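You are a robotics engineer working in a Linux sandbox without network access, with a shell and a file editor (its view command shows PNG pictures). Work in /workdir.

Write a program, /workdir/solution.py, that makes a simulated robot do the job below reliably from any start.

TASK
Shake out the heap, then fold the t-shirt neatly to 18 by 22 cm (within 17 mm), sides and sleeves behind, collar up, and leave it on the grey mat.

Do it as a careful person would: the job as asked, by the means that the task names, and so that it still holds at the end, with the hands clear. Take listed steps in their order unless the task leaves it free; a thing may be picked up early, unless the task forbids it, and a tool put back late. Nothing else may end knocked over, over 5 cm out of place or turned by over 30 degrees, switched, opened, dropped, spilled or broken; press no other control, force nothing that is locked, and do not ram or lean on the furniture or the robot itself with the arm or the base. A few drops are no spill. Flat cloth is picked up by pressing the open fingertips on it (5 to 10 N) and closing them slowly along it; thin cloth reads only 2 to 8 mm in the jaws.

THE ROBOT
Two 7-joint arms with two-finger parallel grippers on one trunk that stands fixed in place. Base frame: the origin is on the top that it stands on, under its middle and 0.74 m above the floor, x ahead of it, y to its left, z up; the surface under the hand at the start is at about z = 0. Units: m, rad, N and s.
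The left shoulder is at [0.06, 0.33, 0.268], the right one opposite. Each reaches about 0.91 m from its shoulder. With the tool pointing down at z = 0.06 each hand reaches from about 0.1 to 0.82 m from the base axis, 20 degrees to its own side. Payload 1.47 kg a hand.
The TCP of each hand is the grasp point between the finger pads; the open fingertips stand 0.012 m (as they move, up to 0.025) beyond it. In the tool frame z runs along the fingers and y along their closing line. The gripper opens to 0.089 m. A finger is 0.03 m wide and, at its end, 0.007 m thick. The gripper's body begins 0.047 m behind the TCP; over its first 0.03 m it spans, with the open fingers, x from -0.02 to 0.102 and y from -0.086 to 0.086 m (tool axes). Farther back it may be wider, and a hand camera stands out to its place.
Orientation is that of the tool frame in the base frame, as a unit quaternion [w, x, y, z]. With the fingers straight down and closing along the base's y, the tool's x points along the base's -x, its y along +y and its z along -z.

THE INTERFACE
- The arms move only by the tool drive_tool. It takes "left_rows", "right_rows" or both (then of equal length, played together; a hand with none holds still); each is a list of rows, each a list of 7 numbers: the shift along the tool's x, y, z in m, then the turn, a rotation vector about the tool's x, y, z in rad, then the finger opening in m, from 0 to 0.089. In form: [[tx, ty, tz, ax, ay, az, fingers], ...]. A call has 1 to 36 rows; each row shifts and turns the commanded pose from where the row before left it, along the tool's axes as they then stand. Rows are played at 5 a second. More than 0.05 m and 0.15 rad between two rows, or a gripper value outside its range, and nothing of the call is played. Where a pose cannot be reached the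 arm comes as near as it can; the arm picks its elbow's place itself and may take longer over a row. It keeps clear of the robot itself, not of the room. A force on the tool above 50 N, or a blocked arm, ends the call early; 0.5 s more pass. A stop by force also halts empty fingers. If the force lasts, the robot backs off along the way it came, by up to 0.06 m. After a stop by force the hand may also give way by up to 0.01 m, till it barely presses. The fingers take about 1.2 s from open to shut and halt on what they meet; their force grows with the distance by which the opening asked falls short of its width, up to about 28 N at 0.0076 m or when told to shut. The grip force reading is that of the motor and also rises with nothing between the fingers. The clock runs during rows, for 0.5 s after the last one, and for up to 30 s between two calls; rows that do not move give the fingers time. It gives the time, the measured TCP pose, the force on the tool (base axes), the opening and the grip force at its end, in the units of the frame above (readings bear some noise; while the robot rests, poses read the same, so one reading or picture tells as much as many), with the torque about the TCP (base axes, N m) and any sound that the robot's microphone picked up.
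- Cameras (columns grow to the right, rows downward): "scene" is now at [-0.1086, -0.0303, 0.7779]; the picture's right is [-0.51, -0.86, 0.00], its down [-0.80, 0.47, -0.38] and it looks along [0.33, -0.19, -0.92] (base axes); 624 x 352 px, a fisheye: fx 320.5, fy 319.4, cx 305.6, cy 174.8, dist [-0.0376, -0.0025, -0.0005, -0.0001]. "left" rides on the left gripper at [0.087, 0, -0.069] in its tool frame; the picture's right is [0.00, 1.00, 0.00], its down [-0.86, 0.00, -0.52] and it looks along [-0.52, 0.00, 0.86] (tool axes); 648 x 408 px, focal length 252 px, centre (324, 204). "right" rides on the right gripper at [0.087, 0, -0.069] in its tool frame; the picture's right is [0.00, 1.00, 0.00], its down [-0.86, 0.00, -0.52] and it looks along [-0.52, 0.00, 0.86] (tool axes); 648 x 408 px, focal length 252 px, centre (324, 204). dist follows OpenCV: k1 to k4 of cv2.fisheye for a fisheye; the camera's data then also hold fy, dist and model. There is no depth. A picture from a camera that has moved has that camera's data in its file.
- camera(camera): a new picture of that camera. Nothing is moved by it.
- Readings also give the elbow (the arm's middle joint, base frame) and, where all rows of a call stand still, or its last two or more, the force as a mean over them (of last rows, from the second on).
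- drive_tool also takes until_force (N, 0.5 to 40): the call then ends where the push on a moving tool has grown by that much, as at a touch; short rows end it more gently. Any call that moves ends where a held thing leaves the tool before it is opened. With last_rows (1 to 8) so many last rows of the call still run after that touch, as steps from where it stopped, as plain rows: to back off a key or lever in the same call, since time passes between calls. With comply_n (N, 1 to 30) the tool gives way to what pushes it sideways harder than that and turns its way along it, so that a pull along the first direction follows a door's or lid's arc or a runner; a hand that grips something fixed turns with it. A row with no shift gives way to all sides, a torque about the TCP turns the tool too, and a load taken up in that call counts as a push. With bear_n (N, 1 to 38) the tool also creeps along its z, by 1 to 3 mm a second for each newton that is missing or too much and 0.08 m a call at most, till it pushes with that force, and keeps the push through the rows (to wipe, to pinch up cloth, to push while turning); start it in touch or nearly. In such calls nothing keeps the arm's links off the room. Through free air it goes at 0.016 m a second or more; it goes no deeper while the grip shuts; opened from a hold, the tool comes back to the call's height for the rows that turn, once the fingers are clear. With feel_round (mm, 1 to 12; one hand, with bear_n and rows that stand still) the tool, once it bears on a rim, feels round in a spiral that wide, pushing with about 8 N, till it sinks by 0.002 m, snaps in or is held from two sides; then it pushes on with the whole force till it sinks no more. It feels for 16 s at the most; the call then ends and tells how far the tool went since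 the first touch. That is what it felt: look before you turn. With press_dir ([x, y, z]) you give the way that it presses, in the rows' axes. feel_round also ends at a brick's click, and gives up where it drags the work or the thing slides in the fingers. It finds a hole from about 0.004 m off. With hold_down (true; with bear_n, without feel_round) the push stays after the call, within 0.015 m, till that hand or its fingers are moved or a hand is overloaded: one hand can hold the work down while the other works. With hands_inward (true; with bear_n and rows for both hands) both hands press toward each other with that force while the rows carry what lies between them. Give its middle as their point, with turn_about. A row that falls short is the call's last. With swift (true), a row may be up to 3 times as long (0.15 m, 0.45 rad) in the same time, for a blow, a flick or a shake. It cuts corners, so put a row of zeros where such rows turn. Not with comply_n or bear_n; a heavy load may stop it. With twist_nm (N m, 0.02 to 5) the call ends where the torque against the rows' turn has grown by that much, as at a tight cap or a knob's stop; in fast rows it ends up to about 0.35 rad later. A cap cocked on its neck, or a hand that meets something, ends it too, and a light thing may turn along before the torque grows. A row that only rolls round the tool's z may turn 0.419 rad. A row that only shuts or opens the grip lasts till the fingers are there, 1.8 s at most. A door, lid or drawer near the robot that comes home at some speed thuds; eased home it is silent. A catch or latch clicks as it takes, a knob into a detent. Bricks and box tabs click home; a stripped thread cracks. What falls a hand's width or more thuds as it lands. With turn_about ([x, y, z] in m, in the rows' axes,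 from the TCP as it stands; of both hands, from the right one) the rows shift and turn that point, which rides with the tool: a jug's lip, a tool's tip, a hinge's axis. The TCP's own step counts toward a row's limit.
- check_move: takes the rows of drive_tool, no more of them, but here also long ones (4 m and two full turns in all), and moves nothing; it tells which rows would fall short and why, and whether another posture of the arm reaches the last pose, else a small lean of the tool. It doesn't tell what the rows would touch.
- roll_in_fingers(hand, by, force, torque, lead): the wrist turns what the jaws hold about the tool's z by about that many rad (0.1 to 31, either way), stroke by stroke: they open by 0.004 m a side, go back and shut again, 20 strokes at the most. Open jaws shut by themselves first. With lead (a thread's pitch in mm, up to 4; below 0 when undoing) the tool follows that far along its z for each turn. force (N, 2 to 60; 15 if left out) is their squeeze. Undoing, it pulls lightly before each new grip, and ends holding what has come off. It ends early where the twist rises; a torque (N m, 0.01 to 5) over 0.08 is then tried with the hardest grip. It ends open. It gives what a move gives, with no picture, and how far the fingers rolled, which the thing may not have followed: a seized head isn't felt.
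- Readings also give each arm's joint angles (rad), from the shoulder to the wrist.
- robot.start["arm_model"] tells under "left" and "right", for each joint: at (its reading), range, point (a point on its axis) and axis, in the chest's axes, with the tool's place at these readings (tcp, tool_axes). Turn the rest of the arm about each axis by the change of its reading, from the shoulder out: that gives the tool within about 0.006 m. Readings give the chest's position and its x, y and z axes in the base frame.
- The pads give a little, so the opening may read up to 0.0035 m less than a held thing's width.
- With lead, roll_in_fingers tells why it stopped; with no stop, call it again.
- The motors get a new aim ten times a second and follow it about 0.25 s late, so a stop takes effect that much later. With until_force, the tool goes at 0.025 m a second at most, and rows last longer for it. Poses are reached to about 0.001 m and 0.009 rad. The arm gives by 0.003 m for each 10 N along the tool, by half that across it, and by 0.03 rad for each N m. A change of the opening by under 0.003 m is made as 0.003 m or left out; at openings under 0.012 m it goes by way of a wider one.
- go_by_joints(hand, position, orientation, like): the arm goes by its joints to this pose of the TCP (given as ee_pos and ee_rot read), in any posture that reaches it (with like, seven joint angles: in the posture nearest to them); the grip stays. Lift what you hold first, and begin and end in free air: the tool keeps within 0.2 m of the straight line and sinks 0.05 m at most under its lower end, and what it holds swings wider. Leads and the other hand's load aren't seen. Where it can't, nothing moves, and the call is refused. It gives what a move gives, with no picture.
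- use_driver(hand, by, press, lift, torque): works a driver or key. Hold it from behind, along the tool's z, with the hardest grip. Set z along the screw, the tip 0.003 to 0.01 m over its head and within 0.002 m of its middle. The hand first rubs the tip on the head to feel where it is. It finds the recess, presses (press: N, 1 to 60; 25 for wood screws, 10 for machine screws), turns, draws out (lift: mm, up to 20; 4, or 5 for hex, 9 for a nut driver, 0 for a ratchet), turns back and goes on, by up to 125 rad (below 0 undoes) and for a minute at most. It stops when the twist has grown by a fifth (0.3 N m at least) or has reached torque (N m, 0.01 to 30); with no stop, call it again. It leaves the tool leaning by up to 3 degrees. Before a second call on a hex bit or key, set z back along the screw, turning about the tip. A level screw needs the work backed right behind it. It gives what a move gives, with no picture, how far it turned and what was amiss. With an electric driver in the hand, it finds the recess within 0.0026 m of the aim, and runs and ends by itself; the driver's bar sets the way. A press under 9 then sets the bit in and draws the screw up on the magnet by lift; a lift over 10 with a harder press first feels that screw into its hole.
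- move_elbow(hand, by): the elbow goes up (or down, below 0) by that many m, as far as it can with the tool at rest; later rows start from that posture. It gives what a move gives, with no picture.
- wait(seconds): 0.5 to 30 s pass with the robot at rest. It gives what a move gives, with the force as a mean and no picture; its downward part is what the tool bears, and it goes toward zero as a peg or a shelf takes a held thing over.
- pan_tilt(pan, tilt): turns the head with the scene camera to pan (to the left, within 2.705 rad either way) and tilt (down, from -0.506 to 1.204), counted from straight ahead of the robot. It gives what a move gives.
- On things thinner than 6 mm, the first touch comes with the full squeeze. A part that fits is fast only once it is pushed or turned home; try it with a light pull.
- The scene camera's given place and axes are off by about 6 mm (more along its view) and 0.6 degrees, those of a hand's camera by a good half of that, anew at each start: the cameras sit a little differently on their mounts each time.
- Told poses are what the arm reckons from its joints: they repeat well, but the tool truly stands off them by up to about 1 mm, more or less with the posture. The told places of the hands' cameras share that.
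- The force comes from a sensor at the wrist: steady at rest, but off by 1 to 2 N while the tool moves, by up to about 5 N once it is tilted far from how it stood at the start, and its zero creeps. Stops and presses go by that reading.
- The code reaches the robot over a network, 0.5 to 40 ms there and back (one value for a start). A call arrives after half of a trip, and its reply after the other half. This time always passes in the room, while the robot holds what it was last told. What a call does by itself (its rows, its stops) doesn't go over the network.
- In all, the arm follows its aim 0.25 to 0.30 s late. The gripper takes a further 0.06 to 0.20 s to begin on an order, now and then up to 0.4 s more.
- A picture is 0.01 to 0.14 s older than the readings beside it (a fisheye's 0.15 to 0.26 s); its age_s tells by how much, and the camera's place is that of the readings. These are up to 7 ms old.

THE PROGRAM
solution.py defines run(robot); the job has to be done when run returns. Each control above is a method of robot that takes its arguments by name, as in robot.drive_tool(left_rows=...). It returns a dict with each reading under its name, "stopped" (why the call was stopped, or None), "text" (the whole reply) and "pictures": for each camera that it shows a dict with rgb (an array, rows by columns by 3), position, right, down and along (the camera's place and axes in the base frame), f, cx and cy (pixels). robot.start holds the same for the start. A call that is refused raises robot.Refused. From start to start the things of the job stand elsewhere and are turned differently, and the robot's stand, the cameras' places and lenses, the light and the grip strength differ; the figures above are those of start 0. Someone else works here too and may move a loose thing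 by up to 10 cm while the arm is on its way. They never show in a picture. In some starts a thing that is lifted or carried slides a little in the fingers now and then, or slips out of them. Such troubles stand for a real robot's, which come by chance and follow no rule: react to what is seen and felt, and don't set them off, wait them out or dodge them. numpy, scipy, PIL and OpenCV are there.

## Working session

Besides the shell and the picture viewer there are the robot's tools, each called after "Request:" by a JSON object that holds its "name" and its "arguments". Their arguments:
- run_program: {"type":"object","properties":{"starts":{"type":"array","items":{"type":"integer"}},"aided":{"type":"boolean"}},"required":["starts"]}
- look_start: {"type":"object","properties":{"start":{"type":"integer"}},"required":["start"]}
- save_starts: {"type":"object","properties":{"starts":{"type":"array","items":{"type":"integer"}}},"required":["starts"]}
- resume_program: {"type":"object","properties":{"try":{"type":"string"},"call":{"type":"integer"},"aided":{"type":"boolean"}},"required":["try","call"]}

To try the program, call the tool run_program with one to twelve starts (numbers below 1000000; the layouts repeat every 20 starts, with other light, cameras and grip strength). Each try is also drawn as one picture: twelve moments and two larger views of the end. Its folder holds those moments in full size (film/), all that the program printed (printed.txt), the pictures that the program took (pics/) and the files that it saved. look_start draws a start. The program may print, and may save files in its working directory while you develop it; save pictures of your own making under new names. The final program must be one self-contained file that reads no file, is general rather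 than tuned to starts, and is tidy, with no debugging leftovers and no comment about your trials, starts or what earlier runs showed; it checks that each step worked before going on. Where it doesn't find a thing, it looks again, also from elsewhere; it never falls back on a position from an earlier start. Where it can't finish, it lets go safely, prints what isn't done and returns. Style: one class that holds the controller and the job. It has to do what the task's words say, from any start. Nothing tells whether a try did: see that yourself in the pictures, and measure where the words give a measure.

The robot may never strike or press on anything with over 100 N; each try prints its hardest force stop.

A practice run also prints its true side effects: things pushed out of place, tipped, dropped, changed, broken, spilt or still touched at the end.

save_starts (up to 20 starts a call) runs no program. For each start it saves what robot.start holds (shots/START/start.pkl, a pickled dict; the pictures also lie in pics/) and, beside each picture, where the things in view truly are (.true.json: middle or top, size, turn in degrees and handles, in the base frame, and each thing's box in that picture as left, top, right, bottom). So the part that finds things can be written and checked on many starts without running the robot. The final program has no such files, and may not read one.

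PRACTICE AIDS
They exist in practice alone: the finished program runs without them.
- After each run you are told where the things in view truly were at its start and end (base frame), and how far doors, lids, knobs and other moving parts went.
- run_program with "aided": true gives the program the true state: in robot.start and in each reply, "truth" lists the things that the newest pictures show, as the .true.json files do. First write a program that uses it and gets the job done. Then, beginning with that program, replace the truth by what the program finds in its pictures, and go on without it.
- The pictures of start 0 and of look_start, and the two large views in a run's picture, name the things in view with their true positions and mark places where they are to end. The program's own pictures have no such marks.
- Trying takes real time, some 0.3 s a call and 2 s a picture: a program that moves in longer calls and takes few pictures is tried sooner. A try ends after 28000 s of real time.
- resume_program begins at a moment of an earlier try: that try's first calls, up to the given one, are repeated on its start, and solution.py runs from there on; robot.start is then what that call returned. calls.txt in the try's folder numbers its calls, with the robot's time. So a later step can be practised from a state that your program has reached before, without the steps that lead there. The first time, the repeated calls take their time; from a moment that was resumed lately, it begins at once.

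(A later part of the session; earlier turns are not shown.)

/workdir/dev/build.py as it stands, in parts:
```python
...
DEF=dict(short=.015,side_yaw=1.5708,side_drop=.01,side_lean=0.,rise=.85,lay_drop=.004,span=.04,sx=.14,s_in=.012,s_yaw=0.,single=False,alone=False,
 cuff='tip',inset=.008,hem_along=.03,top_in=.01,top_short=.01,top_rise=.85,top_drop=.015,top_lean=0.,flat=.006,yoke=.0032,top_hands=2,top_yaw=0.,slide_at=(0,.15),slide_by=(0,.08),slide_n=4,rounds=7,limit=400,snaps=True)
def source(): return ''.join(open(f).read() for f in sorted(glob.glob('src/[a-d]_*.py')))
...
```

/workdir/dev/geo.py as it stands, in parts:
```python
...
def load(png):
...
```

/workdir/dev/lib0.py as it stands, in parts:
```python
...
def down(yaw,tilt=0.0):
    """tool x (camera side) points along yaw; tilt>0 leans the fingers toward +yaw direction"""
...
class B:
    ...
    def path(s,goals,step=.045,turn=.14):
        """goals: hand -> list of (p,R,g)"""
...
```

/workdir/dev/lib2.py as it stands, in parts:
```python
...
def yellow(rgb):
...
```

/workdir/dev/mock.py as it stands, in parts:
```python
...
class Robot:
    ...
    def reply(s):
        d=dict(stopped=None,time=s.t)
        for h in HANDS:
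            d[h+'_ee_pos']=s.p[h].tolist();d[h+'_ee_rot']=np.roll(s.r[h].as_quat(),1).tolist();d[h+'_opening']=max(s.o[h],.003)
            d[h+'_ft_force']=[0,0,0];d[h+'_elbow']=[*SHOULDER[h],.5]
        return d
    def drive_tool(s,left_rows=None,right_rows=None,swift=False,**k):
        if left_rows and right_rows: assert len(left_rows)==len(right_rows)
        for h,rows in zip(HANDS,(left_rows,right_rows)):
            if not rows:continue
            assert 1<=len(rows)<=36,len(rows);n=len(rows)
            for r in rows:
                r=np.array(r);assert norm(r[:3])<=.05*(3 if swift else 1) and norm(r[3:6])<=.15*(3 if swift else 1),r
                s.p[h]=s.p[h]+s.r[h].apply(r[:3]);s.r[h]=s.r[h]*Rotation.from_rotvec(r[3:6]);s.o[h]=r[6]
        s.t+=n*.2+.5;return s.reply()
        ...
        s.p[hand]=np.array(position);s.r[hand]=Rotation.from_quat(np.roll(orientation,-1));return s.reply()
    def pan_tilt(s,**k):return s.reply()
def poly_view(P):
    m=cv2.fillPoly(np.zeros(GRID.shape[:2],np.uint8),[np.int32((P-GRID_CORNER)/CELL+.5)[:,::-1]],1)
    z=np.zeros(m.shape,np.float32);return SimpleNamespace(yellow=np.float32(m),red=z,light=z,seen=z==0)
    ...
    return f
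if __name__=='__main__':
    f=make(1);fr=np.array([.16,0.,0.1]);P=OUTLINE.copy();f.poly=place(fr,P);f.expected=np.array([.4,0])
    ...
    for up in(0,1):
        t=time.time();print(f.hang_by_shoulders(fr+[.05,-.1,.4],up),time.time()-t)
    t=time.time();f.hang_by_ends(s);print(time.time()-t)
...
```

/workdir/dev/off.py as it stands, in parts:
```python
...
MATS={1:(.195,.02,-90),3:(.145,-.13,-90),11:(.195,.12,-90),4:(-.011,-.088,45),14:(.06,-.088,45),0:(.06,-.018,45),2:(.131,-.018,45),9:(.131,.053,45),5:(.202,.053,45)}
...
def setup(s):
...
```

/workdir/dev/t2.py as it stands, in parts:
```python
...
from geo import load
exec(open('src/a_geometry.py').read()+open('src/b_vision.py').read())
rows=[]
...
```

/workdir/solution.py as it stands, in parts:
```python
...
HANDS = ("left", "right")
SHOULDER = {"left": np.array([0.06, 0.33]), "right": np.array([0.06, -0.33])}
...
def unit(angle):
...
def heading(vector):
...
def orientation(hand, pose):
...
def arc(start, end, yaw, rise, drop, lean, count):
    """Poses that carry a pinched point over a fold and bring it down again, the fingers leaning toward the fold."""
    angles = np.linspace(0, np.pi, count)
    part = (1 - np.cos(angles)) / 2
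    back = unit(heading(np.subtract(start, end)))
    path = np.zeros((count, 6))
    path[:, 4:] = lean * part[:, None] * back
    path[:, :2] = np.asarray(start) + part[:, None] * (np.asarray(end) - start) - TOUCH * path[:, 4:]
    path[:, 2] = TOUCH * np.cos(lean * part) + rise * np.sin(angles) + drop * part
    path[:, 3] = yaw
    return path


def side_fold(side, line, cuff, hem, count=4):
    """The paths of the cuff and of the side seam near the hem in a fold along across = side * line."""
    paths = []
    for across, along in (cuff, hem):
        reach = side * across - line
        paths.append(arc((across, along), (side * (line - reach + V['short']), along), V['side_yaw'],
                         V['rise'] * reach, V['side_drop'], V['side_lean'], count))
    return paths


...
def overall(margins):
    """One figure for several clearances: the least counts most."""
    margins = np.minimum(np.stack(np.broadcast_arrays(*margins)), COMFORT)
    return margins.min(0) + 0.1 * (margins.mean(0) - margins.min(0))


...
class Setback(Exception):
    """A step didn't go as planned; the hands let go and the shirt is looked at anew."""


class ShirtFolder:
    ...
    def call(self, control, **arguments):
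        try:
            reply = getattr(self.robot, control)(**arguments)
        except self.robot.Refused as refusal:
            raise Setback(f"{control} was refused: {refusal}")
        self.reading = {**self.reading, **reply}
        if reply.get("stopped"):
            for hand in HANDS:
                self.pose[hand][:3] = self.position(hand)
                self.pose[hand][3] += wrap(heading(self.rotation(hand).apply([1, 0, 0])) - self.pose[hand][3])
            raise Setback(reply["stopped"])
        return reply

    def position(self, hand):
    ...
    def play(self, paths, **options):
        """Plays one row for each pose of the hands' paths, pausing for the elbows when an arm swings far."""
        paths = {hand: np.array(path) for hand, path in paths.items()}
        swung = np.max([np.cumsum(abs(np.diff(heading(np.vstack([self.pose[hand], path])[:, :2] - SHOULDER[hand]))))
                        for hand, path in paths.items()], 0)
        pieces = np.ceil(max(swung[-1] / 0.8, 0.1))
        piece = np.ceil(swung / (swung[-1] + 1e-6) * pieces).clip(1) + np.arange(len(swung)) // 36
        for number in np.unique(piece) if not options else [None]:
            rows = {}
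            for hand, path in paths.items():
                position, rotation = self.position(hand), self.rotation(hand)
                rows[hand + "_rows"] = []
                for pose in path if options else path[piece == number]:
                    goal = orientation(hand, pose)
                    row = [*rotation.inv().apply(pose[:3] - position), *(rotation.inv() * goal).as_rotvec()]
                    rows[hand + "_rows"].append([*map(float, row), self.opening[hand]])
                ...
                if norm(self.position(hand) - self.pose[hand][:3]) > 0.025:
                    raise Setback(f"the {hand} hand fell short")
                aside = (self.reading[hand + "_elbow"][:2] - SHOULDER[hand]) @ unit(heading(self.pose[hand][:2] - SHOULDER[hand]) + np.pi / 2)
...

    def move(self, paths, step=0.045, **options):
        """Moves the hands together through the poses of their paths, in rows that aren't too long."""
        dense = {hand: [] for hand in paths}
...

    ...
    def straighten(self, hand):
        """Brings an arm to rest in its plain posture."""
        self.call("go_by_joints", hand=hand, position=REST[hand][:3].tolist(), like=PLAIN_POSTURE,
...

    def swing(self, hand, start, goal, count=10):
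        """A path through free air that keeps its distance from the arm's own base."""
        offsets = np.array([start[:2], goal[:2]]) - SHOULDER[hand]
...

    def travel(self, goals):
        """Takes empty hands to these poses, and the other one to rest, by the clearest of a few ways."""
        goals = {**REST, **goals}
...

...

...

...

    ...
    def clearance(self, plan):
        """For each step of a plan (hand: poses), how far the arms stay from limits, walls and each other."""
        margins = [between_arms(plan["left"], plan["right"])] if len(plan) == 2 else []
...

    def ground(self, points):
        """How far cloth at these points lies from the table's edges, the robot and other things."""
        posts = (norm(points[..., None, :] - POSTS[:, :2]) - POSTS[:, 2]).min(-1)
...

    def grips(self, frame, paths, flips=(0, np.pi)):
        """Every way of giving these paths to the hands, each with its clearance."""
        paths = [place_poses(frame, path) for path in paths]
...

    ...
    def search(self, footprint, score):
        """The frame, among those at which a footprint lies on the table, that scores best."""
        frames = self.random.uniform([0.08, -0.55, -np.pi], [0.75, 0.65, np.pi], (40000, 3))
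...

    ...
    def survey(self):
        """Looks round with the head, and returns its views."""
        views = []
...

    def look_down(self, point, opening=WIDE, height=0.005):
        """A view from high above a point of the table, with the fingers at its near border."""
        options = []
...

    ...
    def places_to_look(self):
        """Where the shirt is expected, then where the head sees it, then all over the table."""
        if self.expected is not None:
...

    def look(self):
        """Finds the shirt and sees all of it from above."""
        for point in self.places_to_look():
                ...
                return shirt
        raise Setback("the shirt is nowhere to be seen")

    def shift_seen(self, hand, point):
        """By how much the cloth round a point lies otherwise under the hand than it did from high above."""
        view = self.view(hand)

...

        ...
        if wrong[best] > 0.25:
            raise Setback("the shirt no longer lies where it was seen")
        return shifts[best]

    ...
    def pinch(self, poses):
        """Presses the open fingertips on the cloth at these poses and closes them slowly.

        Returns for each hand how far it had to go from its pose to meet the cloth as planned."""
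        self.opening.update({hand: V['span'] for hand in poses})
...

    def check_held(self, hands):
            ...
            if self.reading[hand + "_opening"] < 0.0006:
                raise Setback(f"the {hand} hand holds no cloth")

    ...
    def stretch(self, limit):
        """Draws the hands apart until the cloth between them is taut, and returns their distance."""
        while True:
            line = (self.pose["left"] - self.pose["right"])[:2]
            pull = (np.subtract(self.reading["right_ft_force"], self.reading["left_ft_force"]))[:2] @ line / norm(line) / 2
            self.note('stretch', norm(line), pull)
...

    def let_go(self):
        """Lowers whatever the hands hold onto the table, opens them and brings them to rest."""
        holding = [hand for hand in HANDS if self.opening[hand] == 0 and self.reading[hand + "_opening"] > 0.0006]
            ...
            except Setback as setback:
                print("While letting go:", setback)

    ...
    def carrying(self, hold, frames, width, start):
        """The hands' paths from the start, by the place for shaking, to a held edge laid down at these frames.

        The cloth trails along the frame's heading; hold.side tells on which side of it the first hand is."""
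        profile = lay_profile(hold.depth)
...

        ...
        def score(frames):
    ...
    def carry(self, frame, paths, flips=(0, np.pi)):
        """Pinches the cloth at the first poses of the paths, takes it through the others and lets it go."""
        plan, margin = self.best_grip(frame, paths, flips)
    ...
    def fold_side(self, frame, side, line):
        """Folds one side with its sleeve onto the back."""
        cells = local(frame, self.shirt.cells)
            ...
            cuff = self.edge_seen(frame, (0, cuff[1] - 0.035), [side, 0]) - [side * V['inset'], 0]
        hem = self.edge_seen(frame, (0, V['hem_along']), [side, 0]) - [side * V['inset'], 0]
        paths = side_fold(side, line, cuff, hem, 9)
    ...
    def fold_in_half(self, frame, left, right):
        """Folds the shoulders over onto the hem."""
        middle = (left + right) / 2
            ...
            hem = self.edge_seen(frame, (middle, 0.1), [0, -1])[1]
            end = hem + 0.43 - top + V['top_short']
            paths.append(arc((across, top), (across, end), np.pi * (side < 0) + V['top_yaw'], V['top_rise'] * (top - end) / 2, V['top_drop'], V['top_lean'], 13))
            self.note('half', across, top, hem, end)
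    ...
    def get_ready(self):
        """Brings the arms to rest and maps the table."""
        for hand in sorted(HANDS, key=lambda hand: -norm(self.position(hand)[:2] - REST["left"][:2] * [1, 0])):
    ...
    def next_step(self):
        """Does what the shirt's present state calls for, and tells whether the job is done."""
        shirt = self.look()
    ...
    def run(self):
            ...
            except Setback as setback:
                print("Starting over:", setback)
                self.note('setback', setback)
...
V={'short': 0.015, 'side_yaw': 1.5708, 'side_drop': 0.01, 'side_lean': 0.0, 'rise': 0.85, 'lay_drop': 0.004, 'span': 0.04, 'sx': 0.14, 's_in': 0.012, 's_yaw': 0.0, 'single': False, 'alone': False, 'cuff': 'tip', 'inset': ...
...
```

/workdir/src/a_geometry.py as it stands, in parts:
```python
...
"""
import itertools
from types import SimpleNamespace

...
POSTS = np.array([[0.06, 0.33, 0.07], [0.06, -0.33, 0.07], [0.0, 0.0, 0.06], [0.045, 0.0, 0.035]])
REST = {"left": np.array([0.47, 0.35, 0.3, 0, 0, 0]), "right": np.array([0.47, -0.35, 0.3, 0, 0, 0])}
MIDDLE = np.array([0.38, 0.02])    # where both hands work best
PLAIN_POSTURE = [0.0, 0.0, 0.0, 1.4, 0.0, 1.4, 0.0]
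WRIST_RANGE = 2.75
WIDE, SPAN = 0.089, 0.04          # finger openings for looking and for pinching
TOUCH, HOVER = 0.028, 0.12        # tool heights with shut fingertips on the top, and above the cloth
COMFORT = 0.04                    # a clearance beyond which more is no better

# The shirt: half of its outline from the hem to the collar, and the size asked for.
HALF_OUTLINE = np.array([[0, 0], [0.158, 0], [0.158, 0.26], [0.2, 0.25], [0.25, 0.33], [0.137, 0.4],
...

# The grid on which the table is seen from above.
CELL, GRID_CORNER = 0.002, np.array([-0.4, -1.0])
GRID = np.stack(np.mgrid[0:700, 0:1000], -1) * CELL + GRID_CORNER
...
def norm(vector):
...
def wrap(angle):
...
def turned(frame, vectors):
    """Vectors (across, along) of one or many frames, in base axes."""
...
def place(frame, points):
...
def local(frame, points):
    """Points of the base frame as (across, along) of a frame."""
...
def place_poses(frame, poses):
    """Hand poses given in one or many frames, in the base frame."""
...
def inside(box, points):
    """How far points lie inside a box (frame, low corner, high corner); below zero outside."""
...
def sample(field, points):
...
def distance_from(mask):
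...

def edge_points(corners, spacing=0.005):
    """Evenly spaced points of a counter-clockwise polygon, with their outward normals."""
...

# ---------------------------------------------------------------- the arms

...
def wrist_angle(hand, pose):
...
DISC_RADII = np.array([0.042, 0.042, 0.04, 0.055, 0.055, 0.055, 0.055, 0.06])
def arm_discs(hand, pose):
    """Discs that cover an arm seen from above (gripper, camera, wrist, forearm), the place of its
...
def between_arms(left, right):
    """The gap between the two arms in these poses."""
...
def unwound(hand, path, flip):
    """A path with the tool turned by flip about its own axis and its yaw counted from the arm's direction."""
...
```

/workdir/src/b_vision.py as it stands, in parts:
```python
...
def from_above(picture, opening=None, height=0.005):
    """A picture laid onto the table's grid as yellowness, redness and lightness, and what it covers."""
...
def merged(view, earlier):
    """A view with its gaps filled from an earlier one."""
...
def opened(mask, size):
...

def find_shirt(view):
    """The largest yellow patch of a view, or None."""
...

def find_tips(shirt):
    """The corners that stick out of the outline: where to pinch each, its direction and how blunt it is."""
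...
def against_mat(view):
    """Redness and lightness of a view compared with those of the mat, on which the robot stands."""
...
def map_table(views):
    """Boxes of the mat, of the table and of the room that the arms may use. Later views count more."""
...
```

View /workdir/runs/013_start6/film.png

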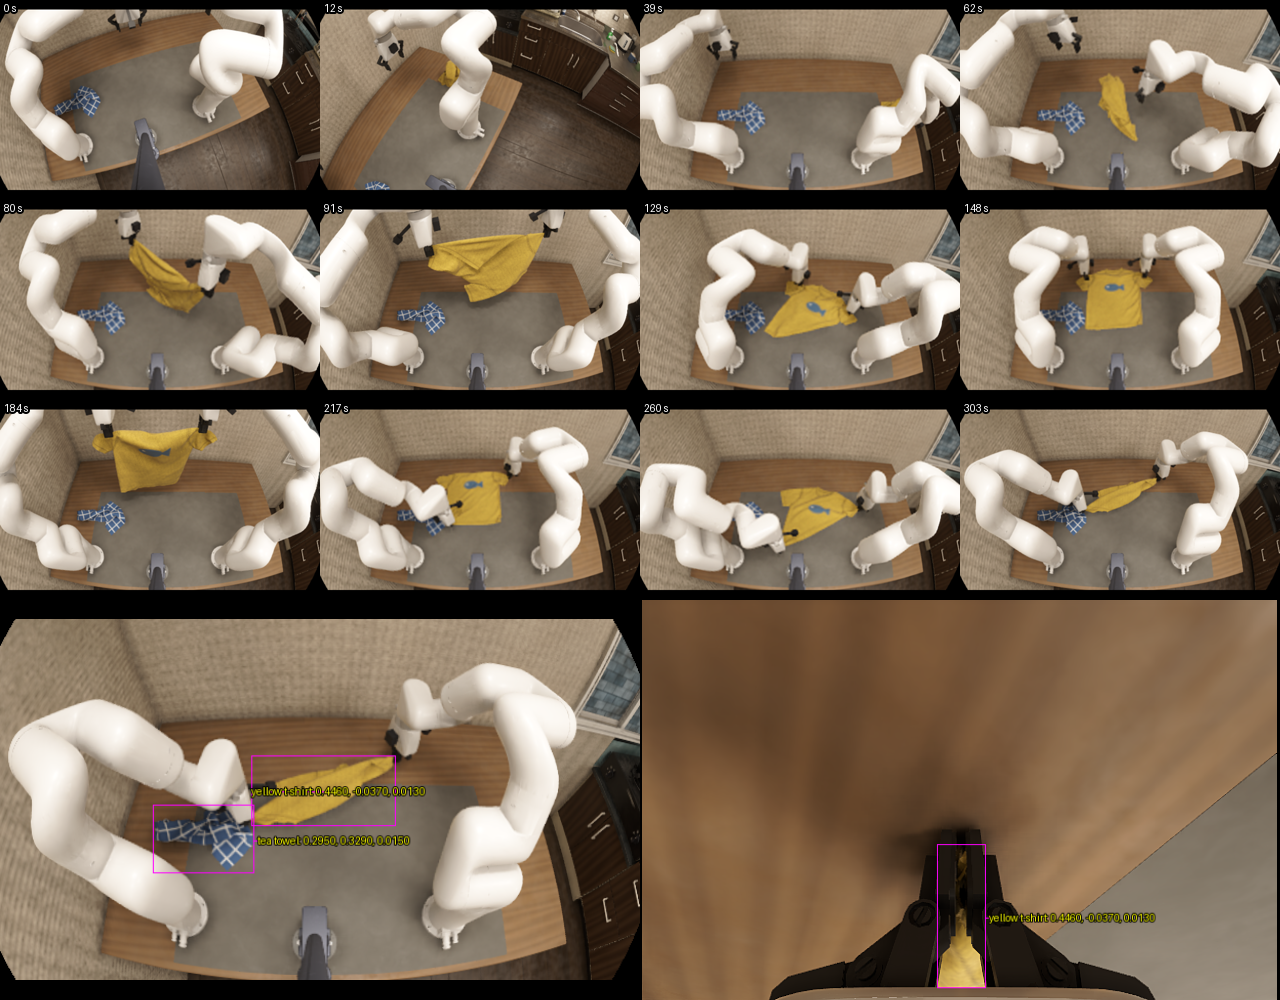

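```bash
cd /workdir && cat > dev/e6.py <<'EOF'
import sys;sys.path.insert(0,'dev')
from build import source,DEF
open('solution.py','w').write(source()+f'\nV={DEF!r}\n'+'''
import pickle
np.set_printoptions(precision=3, suppress=True, linewidth=250)
def run(robot):
    f=ShirtFolder(robot);f.note=lambda *a:None;L=[]
    call=f.call
    def c2(control,**k):
        if control=='move_elbow' and not f.allow: return
        r=call(control,**k);L.append((control,k,{a:b for a,b in r.items() if a!='pictures'}));return r
    f.call=c2;f.allow=False
    for h in HANDS[::-1]: f.straighten(h)
    def show(tag,h='left'):
        p=f.position(h);e=np.array(f.reading[h+'_elbow']);a=heading(p[:2]-SHOULDER[h])
        print(tag,'t%.1f'%f.reading['time'],p,'out %.3f aside %.3f z %.3f'%((e[:2]-SHOULDER[h])@unit(a),(e[:2]-SHOULDER[h])@unit(a+np.pi/2),e[2]),np.array(f.reading[h+'_joint angles']))
    def go(*P):
        for p in P:
            f.move({'left':[np.r_[p,0,0]]});show('go')
    def plain():
        p=f.pose['left'];q=list(f.reading['left_joint angles']);a=heading(p[:2]-SHOULDER['left'])
        like=[-a,q[1],0,q[3],0,q[5],q[6]]
        f.call('go_by_joints',hand='left',position=p[:3].tolist(),like=[float(x) for x in like],orientation=np.roll(orientation('left',p).as_quat(),1).tolist());show('plain')
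    def up():
        f.allow=True;f.call('move_elbow',hand='left',by=.1);f.allow=False;show('up')
    try:
        show('rest')
        go((.35,.15,.2,-.6),(.136,.099,.12,-1.15));up();plain()
        go((.136,.099,.06,-1.15),(.2,.15,.3,-1.15),(.298,.223,.43,-1.12));up();up();plain()
        go((.46,.31,.36,-1.12),(.38,.27,.3,-1.12),(.3,.23,.21,-1.12),(.24,.2,.13,-1.12),(.19,.18,.07,-1.12),(.15,.16,.06,-1.12));up();plain()
        go((.15,.16,.12,-1.12),(.45,.35,.3,0),(.3,-.1,.12,1.2),(.25,.06,.12,1.5),(.45,.35,.3,0))
        f.move({'left':[np.r_[p,-1.12,0,0] for p in((.46,.31,.36),(.38,.27,.3),(.3,.23,.21),(.24,.2,.13),(.19,.18,.07),(.15,.16,.06))]});show('whole')
    except Setback as s: print('setback',s);show('stop')
    pickle.dump((L,robot.start['arm_model']),open('L.pkl','wb'))
''')
EOF
python3 dev/e6.py
```

```text
(no output)
```

Request:
{"name": "run_program", "arguments": {"starts": [11], "aided": true}}

```text
start 11: the program ran to its end; ended at 48 s after 30 calls; force stops 0; side effects: none; picture: runs/014_start11/film.png
truly, at the start (base frame, m): grey mat top [0.195, 0.12, 0.0], turned -90.0 degrees; yellow t-shirt middle [0.312, -0.377, 0.032], its own corners (two of the hem, then the upper outer ends) [[0.32, -0.298, 0.001], [0.315, -0.371, 0.001], [0.205, -0.407, 0.001], [0.396, -0.336, 0.001]], the middle of its top edge [0.273, -0.455, 0.005], 21% lying open
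truly, at the end (base frame, m): grey mat top [0.195, 0.12, 0.0], turned -90.0 degrees; yellow t-shirt middle [0.312, -0.377, 0.032], its own corners (two of the hem, then the upper outer ends) [[0.32, -0.298, 0.001], [0.315, -0.371, 0.001], [0.205, -0.407, 0.001], [0.396, -0.336, 0.001]], the middle of its top edge [0.273, -0.455, 0.005], 21% lying open; tea towel middle [0.295, 0.533, 0.017], its own corners [[0.334, 0.661, 0.001], [0.306, 0.568, 0.001], [0.186, 0.441, 0.001], [0.399, 0.477, 0.001]], 30% lying open
485  2.944  0.414  0.934 -0.211]
up t11.7 [0.136 0.099 0.121] out -0.144 aside -0.074 z 0.518 [ 0.906 -0.735  0.394  2.948  0.337  0.911 -0.154]
plain t12.8 [0.136 0.099 0.12 ] out -0.146 aside -0.014 z 0.527 [ 1.183 -0.689  0.075  2.957  0.068  0.871  0.051]
go t13.9 [0.137 0.1   0.06 ] out -0.082 aside -0.012 z 0.554 [ 1.173 -0.459  0.105  3.028  0.075  0.578  0.056]
go t15.6 [0.2   0.151 0.3  ] out -0.155 aside 0.026 z 0.521 [ 1.038 -0.731 -0.091  2.423 -0.049  1.618 -0.175]
go t17.0 [0.298 0.223 0.429] out -0.118 aside 0.094 z 0.525 [ 0.99  -0.698 -0.307  2.011 -0.199  1.808 -0.414]
up t18.0 [0.298 0.222 0.429] out -0.127 aside 0.060 z 0.530 [ 0.791 -0.665 -0.202  2.016 -0.127  1.787 -0.513]
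up t18.8 [0.298 0.222 0.429] out -0.127 aside 0.060 z 0.530 [ 0.792 -0.665 -0.202  2.016 -0.129  1.787 -0.513]
plain t19.9 [0.298 0.223 0.43 ] out -0.135 aside 0.012 z 0.533 [ 0.49  -0.649 -0.042  2.019 -0.021  1.772 -0.667]
go t21.6 [0.461 0.311 0.361] out -0.022 aside 0.027 z 0.564 [ 0.426 -0.272 -0.316  1.927 -0.091  1.473 -0.99 ]
go t22.7 [0.379 0.269 0.299] out -0.103 aside 0.036 z 0.545 [ 0.438 -0.548 -0.194  2.33  -0.105  1.344 -0.826]
go t24.0 [0.3   0.229 0.211] out -0.151 aside 0.016 z 0.524 [ 0.48  -0.71  -0.073  2.684 -0.045  1.208 -0.679]
go t25.2 [0.239 0.201 0.13 ] out -0.149 aside -0.011 z 0.525 [ 0.571 -0.705  0.058  2.915  0.044  1.037 -0.529]
go t26.1 [0.191 0.18  0.071] out -0.149 aside -0.030 z 0.524 [ 0.726 -0.709  0.188  3.114  0.173  0.789 -0.382]
go t27.1 [0.15  0.16  0.059] out -0.150 aside -0.044 z 0.521 [ 0.901 -0.719  0.302  3.156  0.29   0.747 -0.213]
up t27.9 [0.15  0.16  0.059] out -0.150 aside -0.044 z 0.521 [ 0.901 -0.721  0.297  3.156  0.291  0.747 -0.218]
plain t29.0 [0.15  0.16  0.059] out -0.151 aside -0.040 z 0.522 [ 0.916 -0.721  0.271  3.157  0.267  0.745 -0.201]
go t29.9 [0.15  0.16  0.121] out -0.152 aside -0.050 z 0.519 [ 0.85  -0.737  0.253  2.936  0.175  1.131 -0.19 ]
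go t33.1 [0.451 0.35  0.301] out -0.035 aside 0.020 z 0.563 [ 0.185 -0.304 -0.204  2.133 -0.066  1.307  0.007]
go t36.6 [ 0.299 -0.101  0.121] out 0.113 aside 0.036 z 0.541 [ 0.511  0.246  0.572  2.107 -0.173  0.831  2.386]
go t38.1 [0.251 0.061 0.12 ] out -0.037 aside -0.044 z 0.560 [ 0.503 -0.335  0.466  2.684  0.211  0.77   2.295]
go t41.8 [0.45  0.35  0.299] out -0.033 aside 0.043 z 0.561 [ 0.45  -0.328 -0.431  2.135 -0.141  1.316  0.07 ]
whole t48.0 [0.149 0.159 0.062] out -0.153 aside -0.014 z 0.522 [ 1.031 -0.723  0.089  3.161  0.098  0.744 -0.096]
```

```bash
cd /workdir && python3 dev/fl.py .0015 4 .28 013_12:225 013_7:136,180 013_31:158,202,245 013_1:169 013_39:208
```

```text
(no output)
```

View /workdir/pics/s.png

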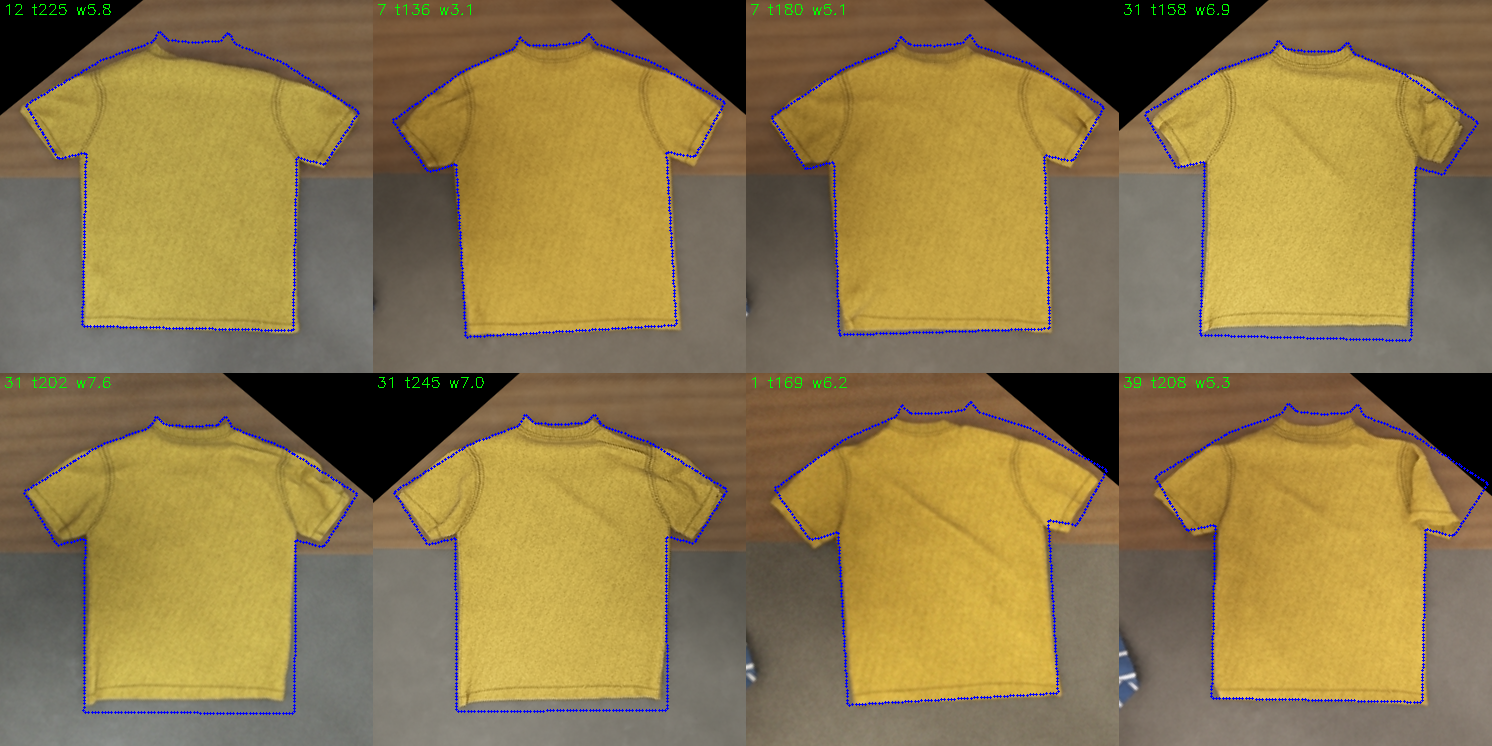

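```bash
cd /workdir && for a in 7:136 7:180 31:158 31:245 12:225 1:169 39:208; do grep "^t${a#*:}\..* look" runs/013_start${a%:*}/log.txt | sed 's/.*TRUTH//' | python3 -c "
import sys,numpy as np
np.set_printoptions(precision=3,suppress=True,linewidth=200)
t=eval(sys.stdin.read());c=np.array(t['own_corners']);k=[k for k in t if k not in('centre','corners','own_corners')]
m=(c[0]+c[1])/2;ax=(c[1]-c[0])[:2];w=np.linalg.norm(ax);ax/=w;R=np.array([ax,[-ax[1],ax[0]]])
print('$a',round(w,3),[np.r_[R@(p-m)[:2],p[2]] for p in c[2:]],{a:(np.r_[R@(np.array(t[a])-m)[:2],t[a][2]] if isinstance(t[a],list) and len(t[a])==3 else t[a]) for a in k})"; done
```

```text
7:136 0.317 [array([ 0.239, -0.302,  0.014]), array([-0.214, -0.332,  0.012])] {'top_z': 0.021, 'lies_open': 0.95, 'neck': array([ 0.027, -0.42 ,  0.002])}
7:180 0.303 [array([ 0.255, -0.305,  0.011]), array([-0.207, -0.322,  0.015])] {'top_z': 0.025, 'lies_open': 0.94, 'neck': array([ 0.032, -0.413,  0.002])}
31:158 0.303 [array([ 0.211, -0.322,  0.012]), array([-0.228, -0.301,  0.005])] {'top_z': 0.033, 'lies_open': 0.92, 'neck': array([-0.024, -0.41 ,  0.002])}
31:245 0.293 [array([ 0.22 , -0.321,  0.012]), array([-0.239, -0.303,  0.005])] {'top_z': 0.03, 'lies_open': 0.93, 'neck': array([-0.016, -0.411,  0.002])}
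12:225 0.32 [array([ 0.26 , -0.326,  0.008]), array([-0.224, -0.323,  0.009])] {'top_z': 0.023, 'lies_open': 0.95, 'neck': array([ 0.019, -0.397,  0.002])}
1:169 0.308 [array([ 0.252, -0.313,  0.011]), array([-0.217, -0.328,  0.004])] {'top_z': 0.017, 'lies_open': 0.94, 'neck': array([ 0.027, -0.419,  0.002])}
39:208 0.307 [array([ 0.264, -0.305,  0.003]), array([-0.123, -0.283,  0.024])] {'top_z': 0.026, 'lies_open': 0.91, 'neck': array([ 0.035, -0.41 ,  0.002])}
```

```bash
cd /workdir && cat > dev/t.py <<'EOF'
exec(open('dev/off.py').read())
import re
def looks(r):
    F=sorted(f for f in glob.glob(r+'/pics/*.png') if '/000_' not in f)
    for l in open(r+'/log.txt'):
        m=re.match(r't(\S+) r\d+ p(\d+) look \[(.*?)\] (\S+) (\d+)',l)
        if m: yield float(m[1]),load(F[int(m[2])-1]),int(m[5]),F[int(m[2])-1]
for r in sorted(glob.glob('runs/01[123]*')):
    n=0
    for t,p,c,fn in looks(r):
        if c>150 and n<1:
            n+=1
            v=from_above(p,WIDE);s=find_shirt(v);a=against_mat(v)
            if not len(s.print) or a is None: continue
            m=np.median(v.red[s.mask]);mat=(v.red-a[0])[0,0];fish=sample(v.red,s.print)
            near=(distance_from(s.mask)<.03)&(distance_from(s.mask)>.004)&v.seen
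            print(r[5:],t,c,'shirt %.2f mat %.2f'%(m,mat-m),'fish',np.quantile(fish,[.2,.5,.8])-m,'round',np.quantile(v.red[near],[.01,.1,.5])-m,'yellow %.2f %.2f'%(np.median(v.yellow[s.mask]),np.median(sample(v.yellow,s.print))))
EOF
python3 dev/t.py
```

```text
012_start27 51.8 321 shirt 1.01 mat -0.84 fish [-1.394 -1.339 -1.261] round [-0.837 -0.824 -0.532] yellow 0.57 0.02
012_start3 101.2 819 shirt 1.08 mat -0.88 fish [-1.442 -1.406 -1.345] round [-0.88  -0.865 -0.551] yellow 0.61 0.02
012_start7 99.0 644 shirt 0.96 mat -0.81 fish [-1.358 -1.34  -1.292] round [-0.812 -0.802 -0.714] yellow 0.57 0.02
013_start1 48.3 867 shirt 1.12 mat -0.85 fish [-1.434 -1.421 -1.362] round [-0.849 -0.833 -0.428] yellow 0.60 0.02
013_start19 99.1 753 shirt 1.01 mat -0.82 fish [-1.369 -1.353 -1.315] round [-0.824 -0.814 -0.773] yellow 0.58 0.02
013_start21 88.2 592 shirt 1.00 mat -0.83 fish [-1.373 -1.326 -1.255] round [-0.836 -0.824 -0.798] yellow 0.60 0.01
013_start27 49.5 179 shirt 1.02 mat -0.84 fish [-1.409 -1.381 -1.307] round [-0.837 -0.827 -0.655] yellow 0.58 0.04
013_start3 65.1 870 shirt 1.08 mat -0.87 fish [-1.442 -1.427 -1.351] round [-0.565 -0.525 -0.409] yellow 0.59 0.02
013_start6 105.7 734 shirt 1.02 mat -0.81 fish [-1.343 -1.333 -1.294] round [-0.818 -0.806 -0.766] yellow 0.58 0.01
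```

```bash
cd /workdir && cp -r src dev/src_v1 && python3 - <<'EOF'
import re
def sub(f,a,b):
    s=open(f).read();assert s.count(a)==1,(f,a,s.count(a));open(f,'w').write(s.replace(a,b))
A='src/a_geometry.py'
s=open(A).read()
i=s.index('# The shirt: half');j=s.index('# The grid on which')
s=s[:i]+'''# The shirt: the size asked for, and half of its outline from the hem to the collar, open and folded in.
WIDTH, LENGTH, TOLERANCE = 0.18, 0.22, 0.017
HALF_OPEN = np.array([[0, 0], [0.158, 0], [0.158, 0.255], [0.2, 0.245], [0.246, 0.324], [0.137, 0.394],
                      [0.062, 0.421], [0.052, 0.437], [0.04, 0.425], [0, 0.422]])
HALF_FOLDED = np.vstack([[[0, 0], [WIDTH / 2, 0], [WIDTH / 2, 0.41]], HALF_OPEN[6:]])
RIGHT, LEFT, HALF = FOLDS = (1, -1, 0)    # the two side folds, by the sign of their side, and the last fold

'''+s[j:]
i=s.index('def edge_points');j=s.index('# ---------------------------------------------------------------- the arms')
s=s[:i]+'''def outline(folds=()):
    """The corners of the shirt's outline after these side folds."""
    right, left = (HALF_FOLDED if side in folds else HALF_OPEN for side in (RIGHT, LEFT))
    return np.vstack([right, left[-2:0:-1] * [-1, 1]])


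def pattern(folds=()):
    """Evenly spaced points of that outline without the sleeves, each with its outward normal."""
    corners, rows = outline(folds), []
    for a, b in zip(corners, np.roll(corners, -1, 0)):
        count = round(norm(b - a) / 0.005)
        rows += [[*(a + (b - a) * (i + 0.5) / count), *unit(heading(b - a) - np.pi / 2)] for i in range(count)]
    rows = np.array(rows)
    return rows[(abs(rows[:, 0]) < 0.1) | (abs(rows[:, 1] - 0.303) > 0.076)]


YOKE = pattern()[pattern()[:, 1] > 0.3]
PACKAGE = np.array([[-WIDTH / 2, 0], [WIDTH / 2, 0], [WIDTH / 2, LENGTH], [-WIDTH / 2, LENGTH]])


'''+s[j:]
s=s.replace("import itertools\n","import contextlib\nimport itertools\n")
open(A,'w').write(s)

B='src/b_vision.py'
s=open(B).read()
i=s.index('def find_shirt');j=s.index('def find_tips')
s=s[:i]+'''def largest_patch(mask):
    """The contour of a mask's largest patch, or None if it is small."""
    contours = cv2.findContours(mask.astype(np.uint8), cv2.RETR_EXTERNAL, cv2.CHAIN_APPROX_NONE)[0]
    contour = max(contours, key=cv2.contourArea, default=None)
    return None if contour is None or cv2.contourArea(contour) * CELL ** 2 < 0.002 else contour


def filled(contour):
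    return cv2.drawContours(np.zeros(GRID.shape[:2], np.uint8), [contour], 0, 1, -1) > 0


def find_shirt(view):
    """The largest yellow patch of a view together with its blue print, or None."""
    contour = largest_patch(opened((view.yellow > 0.28) & view.seen, 2))
    if contour is None:
        return None
    yellow = filled(contour)
    printed = opened(filled(cv2.convexHull(contour)) & view.seen & (view.red < np.median(view.red[yellow]) - 1.12), 3)
    contour = largest_patch(yellow | (distance_from(printed) < 0.005) & filled(cv2.convexHull(contour)))
    mask, edge = filled(contour), contour[:, 0, ::-1] * CELL + GRID_CORNER
    outside = distance_from(mask) - distance_from(~mask)
    return SimpleNamespace(mask=mask, edge=edge, cells=GRID[mask], area=mask.sum() * CELL ** 2,
                           middle=(edge.min(0) + edge.max(0)) / 2, print=GRID[printed],
                           outside=cv2.GaussianBlur(outside, (0, 0), 0.7),
                           whole=sample(distance_from(~view.seen), edge).min() > 0.005)


def misfit(shirt, frame, part):
    """How far, on average, a part of the shirt's pattern is from the outline seen."""
    errors = [abs(sample(shirt.outside, place(frame, part[:, :2] + step * part[:, 2:])) - step)
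              for step in (-0.005, 0.005)]
    return np.minimum((errors[0] + errors[1]) / 2, 0.015).mean(-1)


def refine_pattern(shirt, start, part):
    """The frame near a given one at which a part of the pattern lies best on the outline seen, and its misfit."""
    pivot = part[None, :, :2].mean(1)

    def changed(change):
        frame = start + change * [1, 1, 5]
        frame[:2] += (turned(start, pivot) - turned(frame, pivot))[0]
        return frame

    found = optimize.minimize(lambda change: misfit(shirt, changed(change), part), np.zeros(3), method="Nelder-Mead",
                              options=dict(initial_simplex=0.005 * np.eye(4, 3), xatol=3e-4, fatol=1e-5))
    return changed(found.x), found.fun


def fit_pattern(shirt, part, angles=np.arange(0, 2 * np.pi, 0.1)):
    """The frame, at about one of these headings, at which a part of the pattern fits best, and its misfit."""
    frames = np.array([[*point, angle] for point in shirt.edge[::3] for angle in angles])
    frames[:, :2] -= turned(frames, part[None, len(part) // 2, :2])[:, 0]
    rough = misfit(shirt, frames, part[::1 + len(part) // 40])
    return min((refine_pattern(shirt, start, part) for start in frames[np.argsort(rough)[:8]]), key=lambda fit: fit[1])


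def edge_from(shirt, frame, start, direction):
    """Where the outline is met on the way from a point of the shirt; all in the shirt's frame."""
    points = np.asarray(start) + np.arange(0, 0.35, 0.001)[:, None] * direction
    return points[np.argmax(sample(shirt.outside, place(frame, points)) > 0)]


def side_edge(shirt, frame, side):
    return np.median([edge_from(shirt, frame, (0, along), [side, 0])[0] for along in np.arange(0.04, 0.39, 0.03)])


def hem_edge(shirt, frame):
    return np.median([edge_from(shirt, frame, (across, 0.1), [0, -1])[1] for across in np.arange(-0.06, 0.07, 0.02)])


def top_edge(shirt, frame, across):
    return edge_from(shirt, frame, (across, 0.33), [0, 1])[1]


def spread(shirt, frame, side):
    """For one side of an open shirt: how far the collar stands out from the shoulder and the sleeve from the middle."""
    collar = max(top_edge(shirt, frame, side * across) for across in np.arange(0.02, 0.065, 0.005))
    return collar - top_edge(shirt, frame, side * 0.085), (side * local(frame, shirt.edge)[:, 0]).max()


'''+s[j:]
open(B,'w').write(s)
EOF
cat > src/c_job.py <<'EOF'

# ---------------------------------------------------------------- paths, in the shirt's frame

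def arc(start, end, yaw, drop, lean, count):
    """Poses that carry a pinched point over a fold and bring it down again, the fingers leaning toward the fold."""
    angles = np.linspace(0, np.pi, count)
    part = (1 - np.cos(angles)) / 2
    back = np.subtract(start, end)
    path = np.zeros((count, 6))
    path[:, 4:] = lean * part[:, None] * back / norm(back)
    path[:, :2] = start - part[:, None] * back - TOUCH * path[:, 4:]
    path[:, 2] = TOUCH * np.cos(lean * part) + V['rise'] * norm(back) / 2 * np.sin(angles) + drop * part
    path[:, 3] = yaw
    return path


def side_paths(side, line, points, count):
    """The paths of points on one side of the shirt in a fold along across = line."""
    return [arc((across, along), (2 * line - across + side * V['short'], along), np.pi / 2, V['side_drop'], V['side_lean'], count)
            for across, along in points]


def half_paths(points, hem, count):
    """The paths of the two shoulders when they are folded down toward the hem."""
    return [arc((across, along), (across, 2 * (hem + LENGTH) - along + V['top_short']), 0, V['top_drop'], V['top_lean'], count)
            for across, along in points]


def usual_paths(fold):
    if fold == HALF:
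        return half_paths([(0.066, 0.41), (-0.066, 0.41)], 0, 5)
    return side_paths(fold, fold * WIDTH / 2, [(fold * 0.23, 0.31), (fold * 0.15, 0.03)], 4)


def lay_profile(depth):
    """Distance from the end and height of hands that shake out and lay down cloth that hangs so deep."""
    return np.array([[0.55 * depth, min(depth + 0.13, 0.57)], [depth + 0.05, depth + TOUCH + 0.03],
                     [depth - 0.04, depth + TOUCH - 0.025], [0.6 * depth - 0.01, 0.6 * depth + TOUCH],
                     [0.3 * depth + 0.015, 0.3 * depth + TOUCH + 0.015], [0.04, TOUCH + 0.035], [0, TOUCH + 0.004]])


def framed(frames, point, turn):
    """The frames that stand at a point of these frames, turned by an angle."""
    return np.concatenate([place(frames, [point])[..., 0, :], frames[..., 2:] + turn], -1)


def overall(*margins):
    """One figure for several clearances: the least counts most."""
    margins = np.minimum(np.stack(np.broadcast_arrays(*margins)), COMFORT)
    return margins.min(0) + 0.1 * (margins.mean(0) - margins.min(0))


def insisting(margin):
    """What a clearance adds to a plan's worth: little while there is room, and a steep loss where there is none."""
    return 0.3 * np.minimum(margin - COMFORT, 0) + 5 * np.minimum(margin - 0.005, 0)


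SHOULDERS = np.array([[-0.14, 0.39], [0.14, 0.39]])    # where the left and the right hand hold the shirt


class Setback(Exception):
    """A step didn't go as planned; the hands let go and the shirt is looked at anew."""


class Refusal(Setback):
    """The robot refused a call, and nothing moved."""


class ShirtFolder:
    def __init__(self, robot):
        self.robot = robot
        self.reading = robot.start
        self.pose = {hand: REST[hand].copy() for hand in HANDS}
        self.opening = {hand: WIDE for hand in HANDS}
        self.random = np.random.default_rng(0)
        self.mat = self.table = self.room = None
        self.clutter = np.zeros(GRID.shape[:2], bool)
        self.from_clutter = distance_from(self.clutter)
        self.shirt = self.expected = self.frame = None
        self.hangs, self.folds = [], []

    # ------------------------------------------------------------ controls

    def call(self, control, **arguments):
        try:
            reply = getattr(self.robot, control)(**arguments)
        except self.robot.Refused as refusal:
            raise Refusal(f"{control} was refused: {refusal}")
        self.reading = {**self.reading, **reply}
        if reply.get("stopped"):
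            for hand in HANDS:
                self.pose[hand][:3] = self.position(hand)
                self.pose[hand][3] += wrap(heading(self.rotation(hand).apply([1, 0, 0])) - self.pose[hand][3])
            raise Setback(reply["stopped"])
        return reply

    def position(self, hand):
        return np.array(self.reading[hand + "_ee_pos"])

    def rotation(self, hand):
        return Rotation.from_quat(np.roll(self.reading[hand + "_ee_rot"], -1))

    def view(self, camera, height=0.005):
        picture = self.call("camera", camera=camera)["pictures"][camera]
        return from_above(picture, self.opening.get(camera), height)

    def go(self, hand, pose, posture):
        self.call("go_by_joints", hand=hand, position=pose[:3].tolist(), like=[*map(float, posture)],
                  orientation=np.roll(orientation(hand, pose).as_quat(), 1).tolist())
        self.pose[hand] = pose.copy()

    def straighten(self, hand):
        """Brings an arm to rest in its plain posture."""
        self.go(hand, REST[hand], PLAIN_POSTURE)

    def align_elbow(self, hand):
        """Takes an elbow that has drifted sideways back in line with its hand, if that is in free air."""
        pose = self.pose[hand]
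        bearing = heading(pose[:2] - SHOULDER[hand])
        aside = (self.reading[hand + "_elbow"][:2] - SHOULDER[hand]) @ unit(bearing + np.pi / 2)
        if abs(aside) > 0.06 and pose[2] > 0.1:
            posture = np.multiply(self.reading[hand + "_joint angles"], [0, 1, 0, 1, 0, 1, 1])
            posture[0] = -bearing if hand == "left" else bearing
            with contextlib.suppress(Refusal):
                self.go(hand, pose, posture)

    def play(self, paths, **options):
        """Plays one row for each pose of the hands' paths, pausing for the elbows when an arm swings far."""
        paths = {hand: np.array(path) for hand, path in paths.items()}
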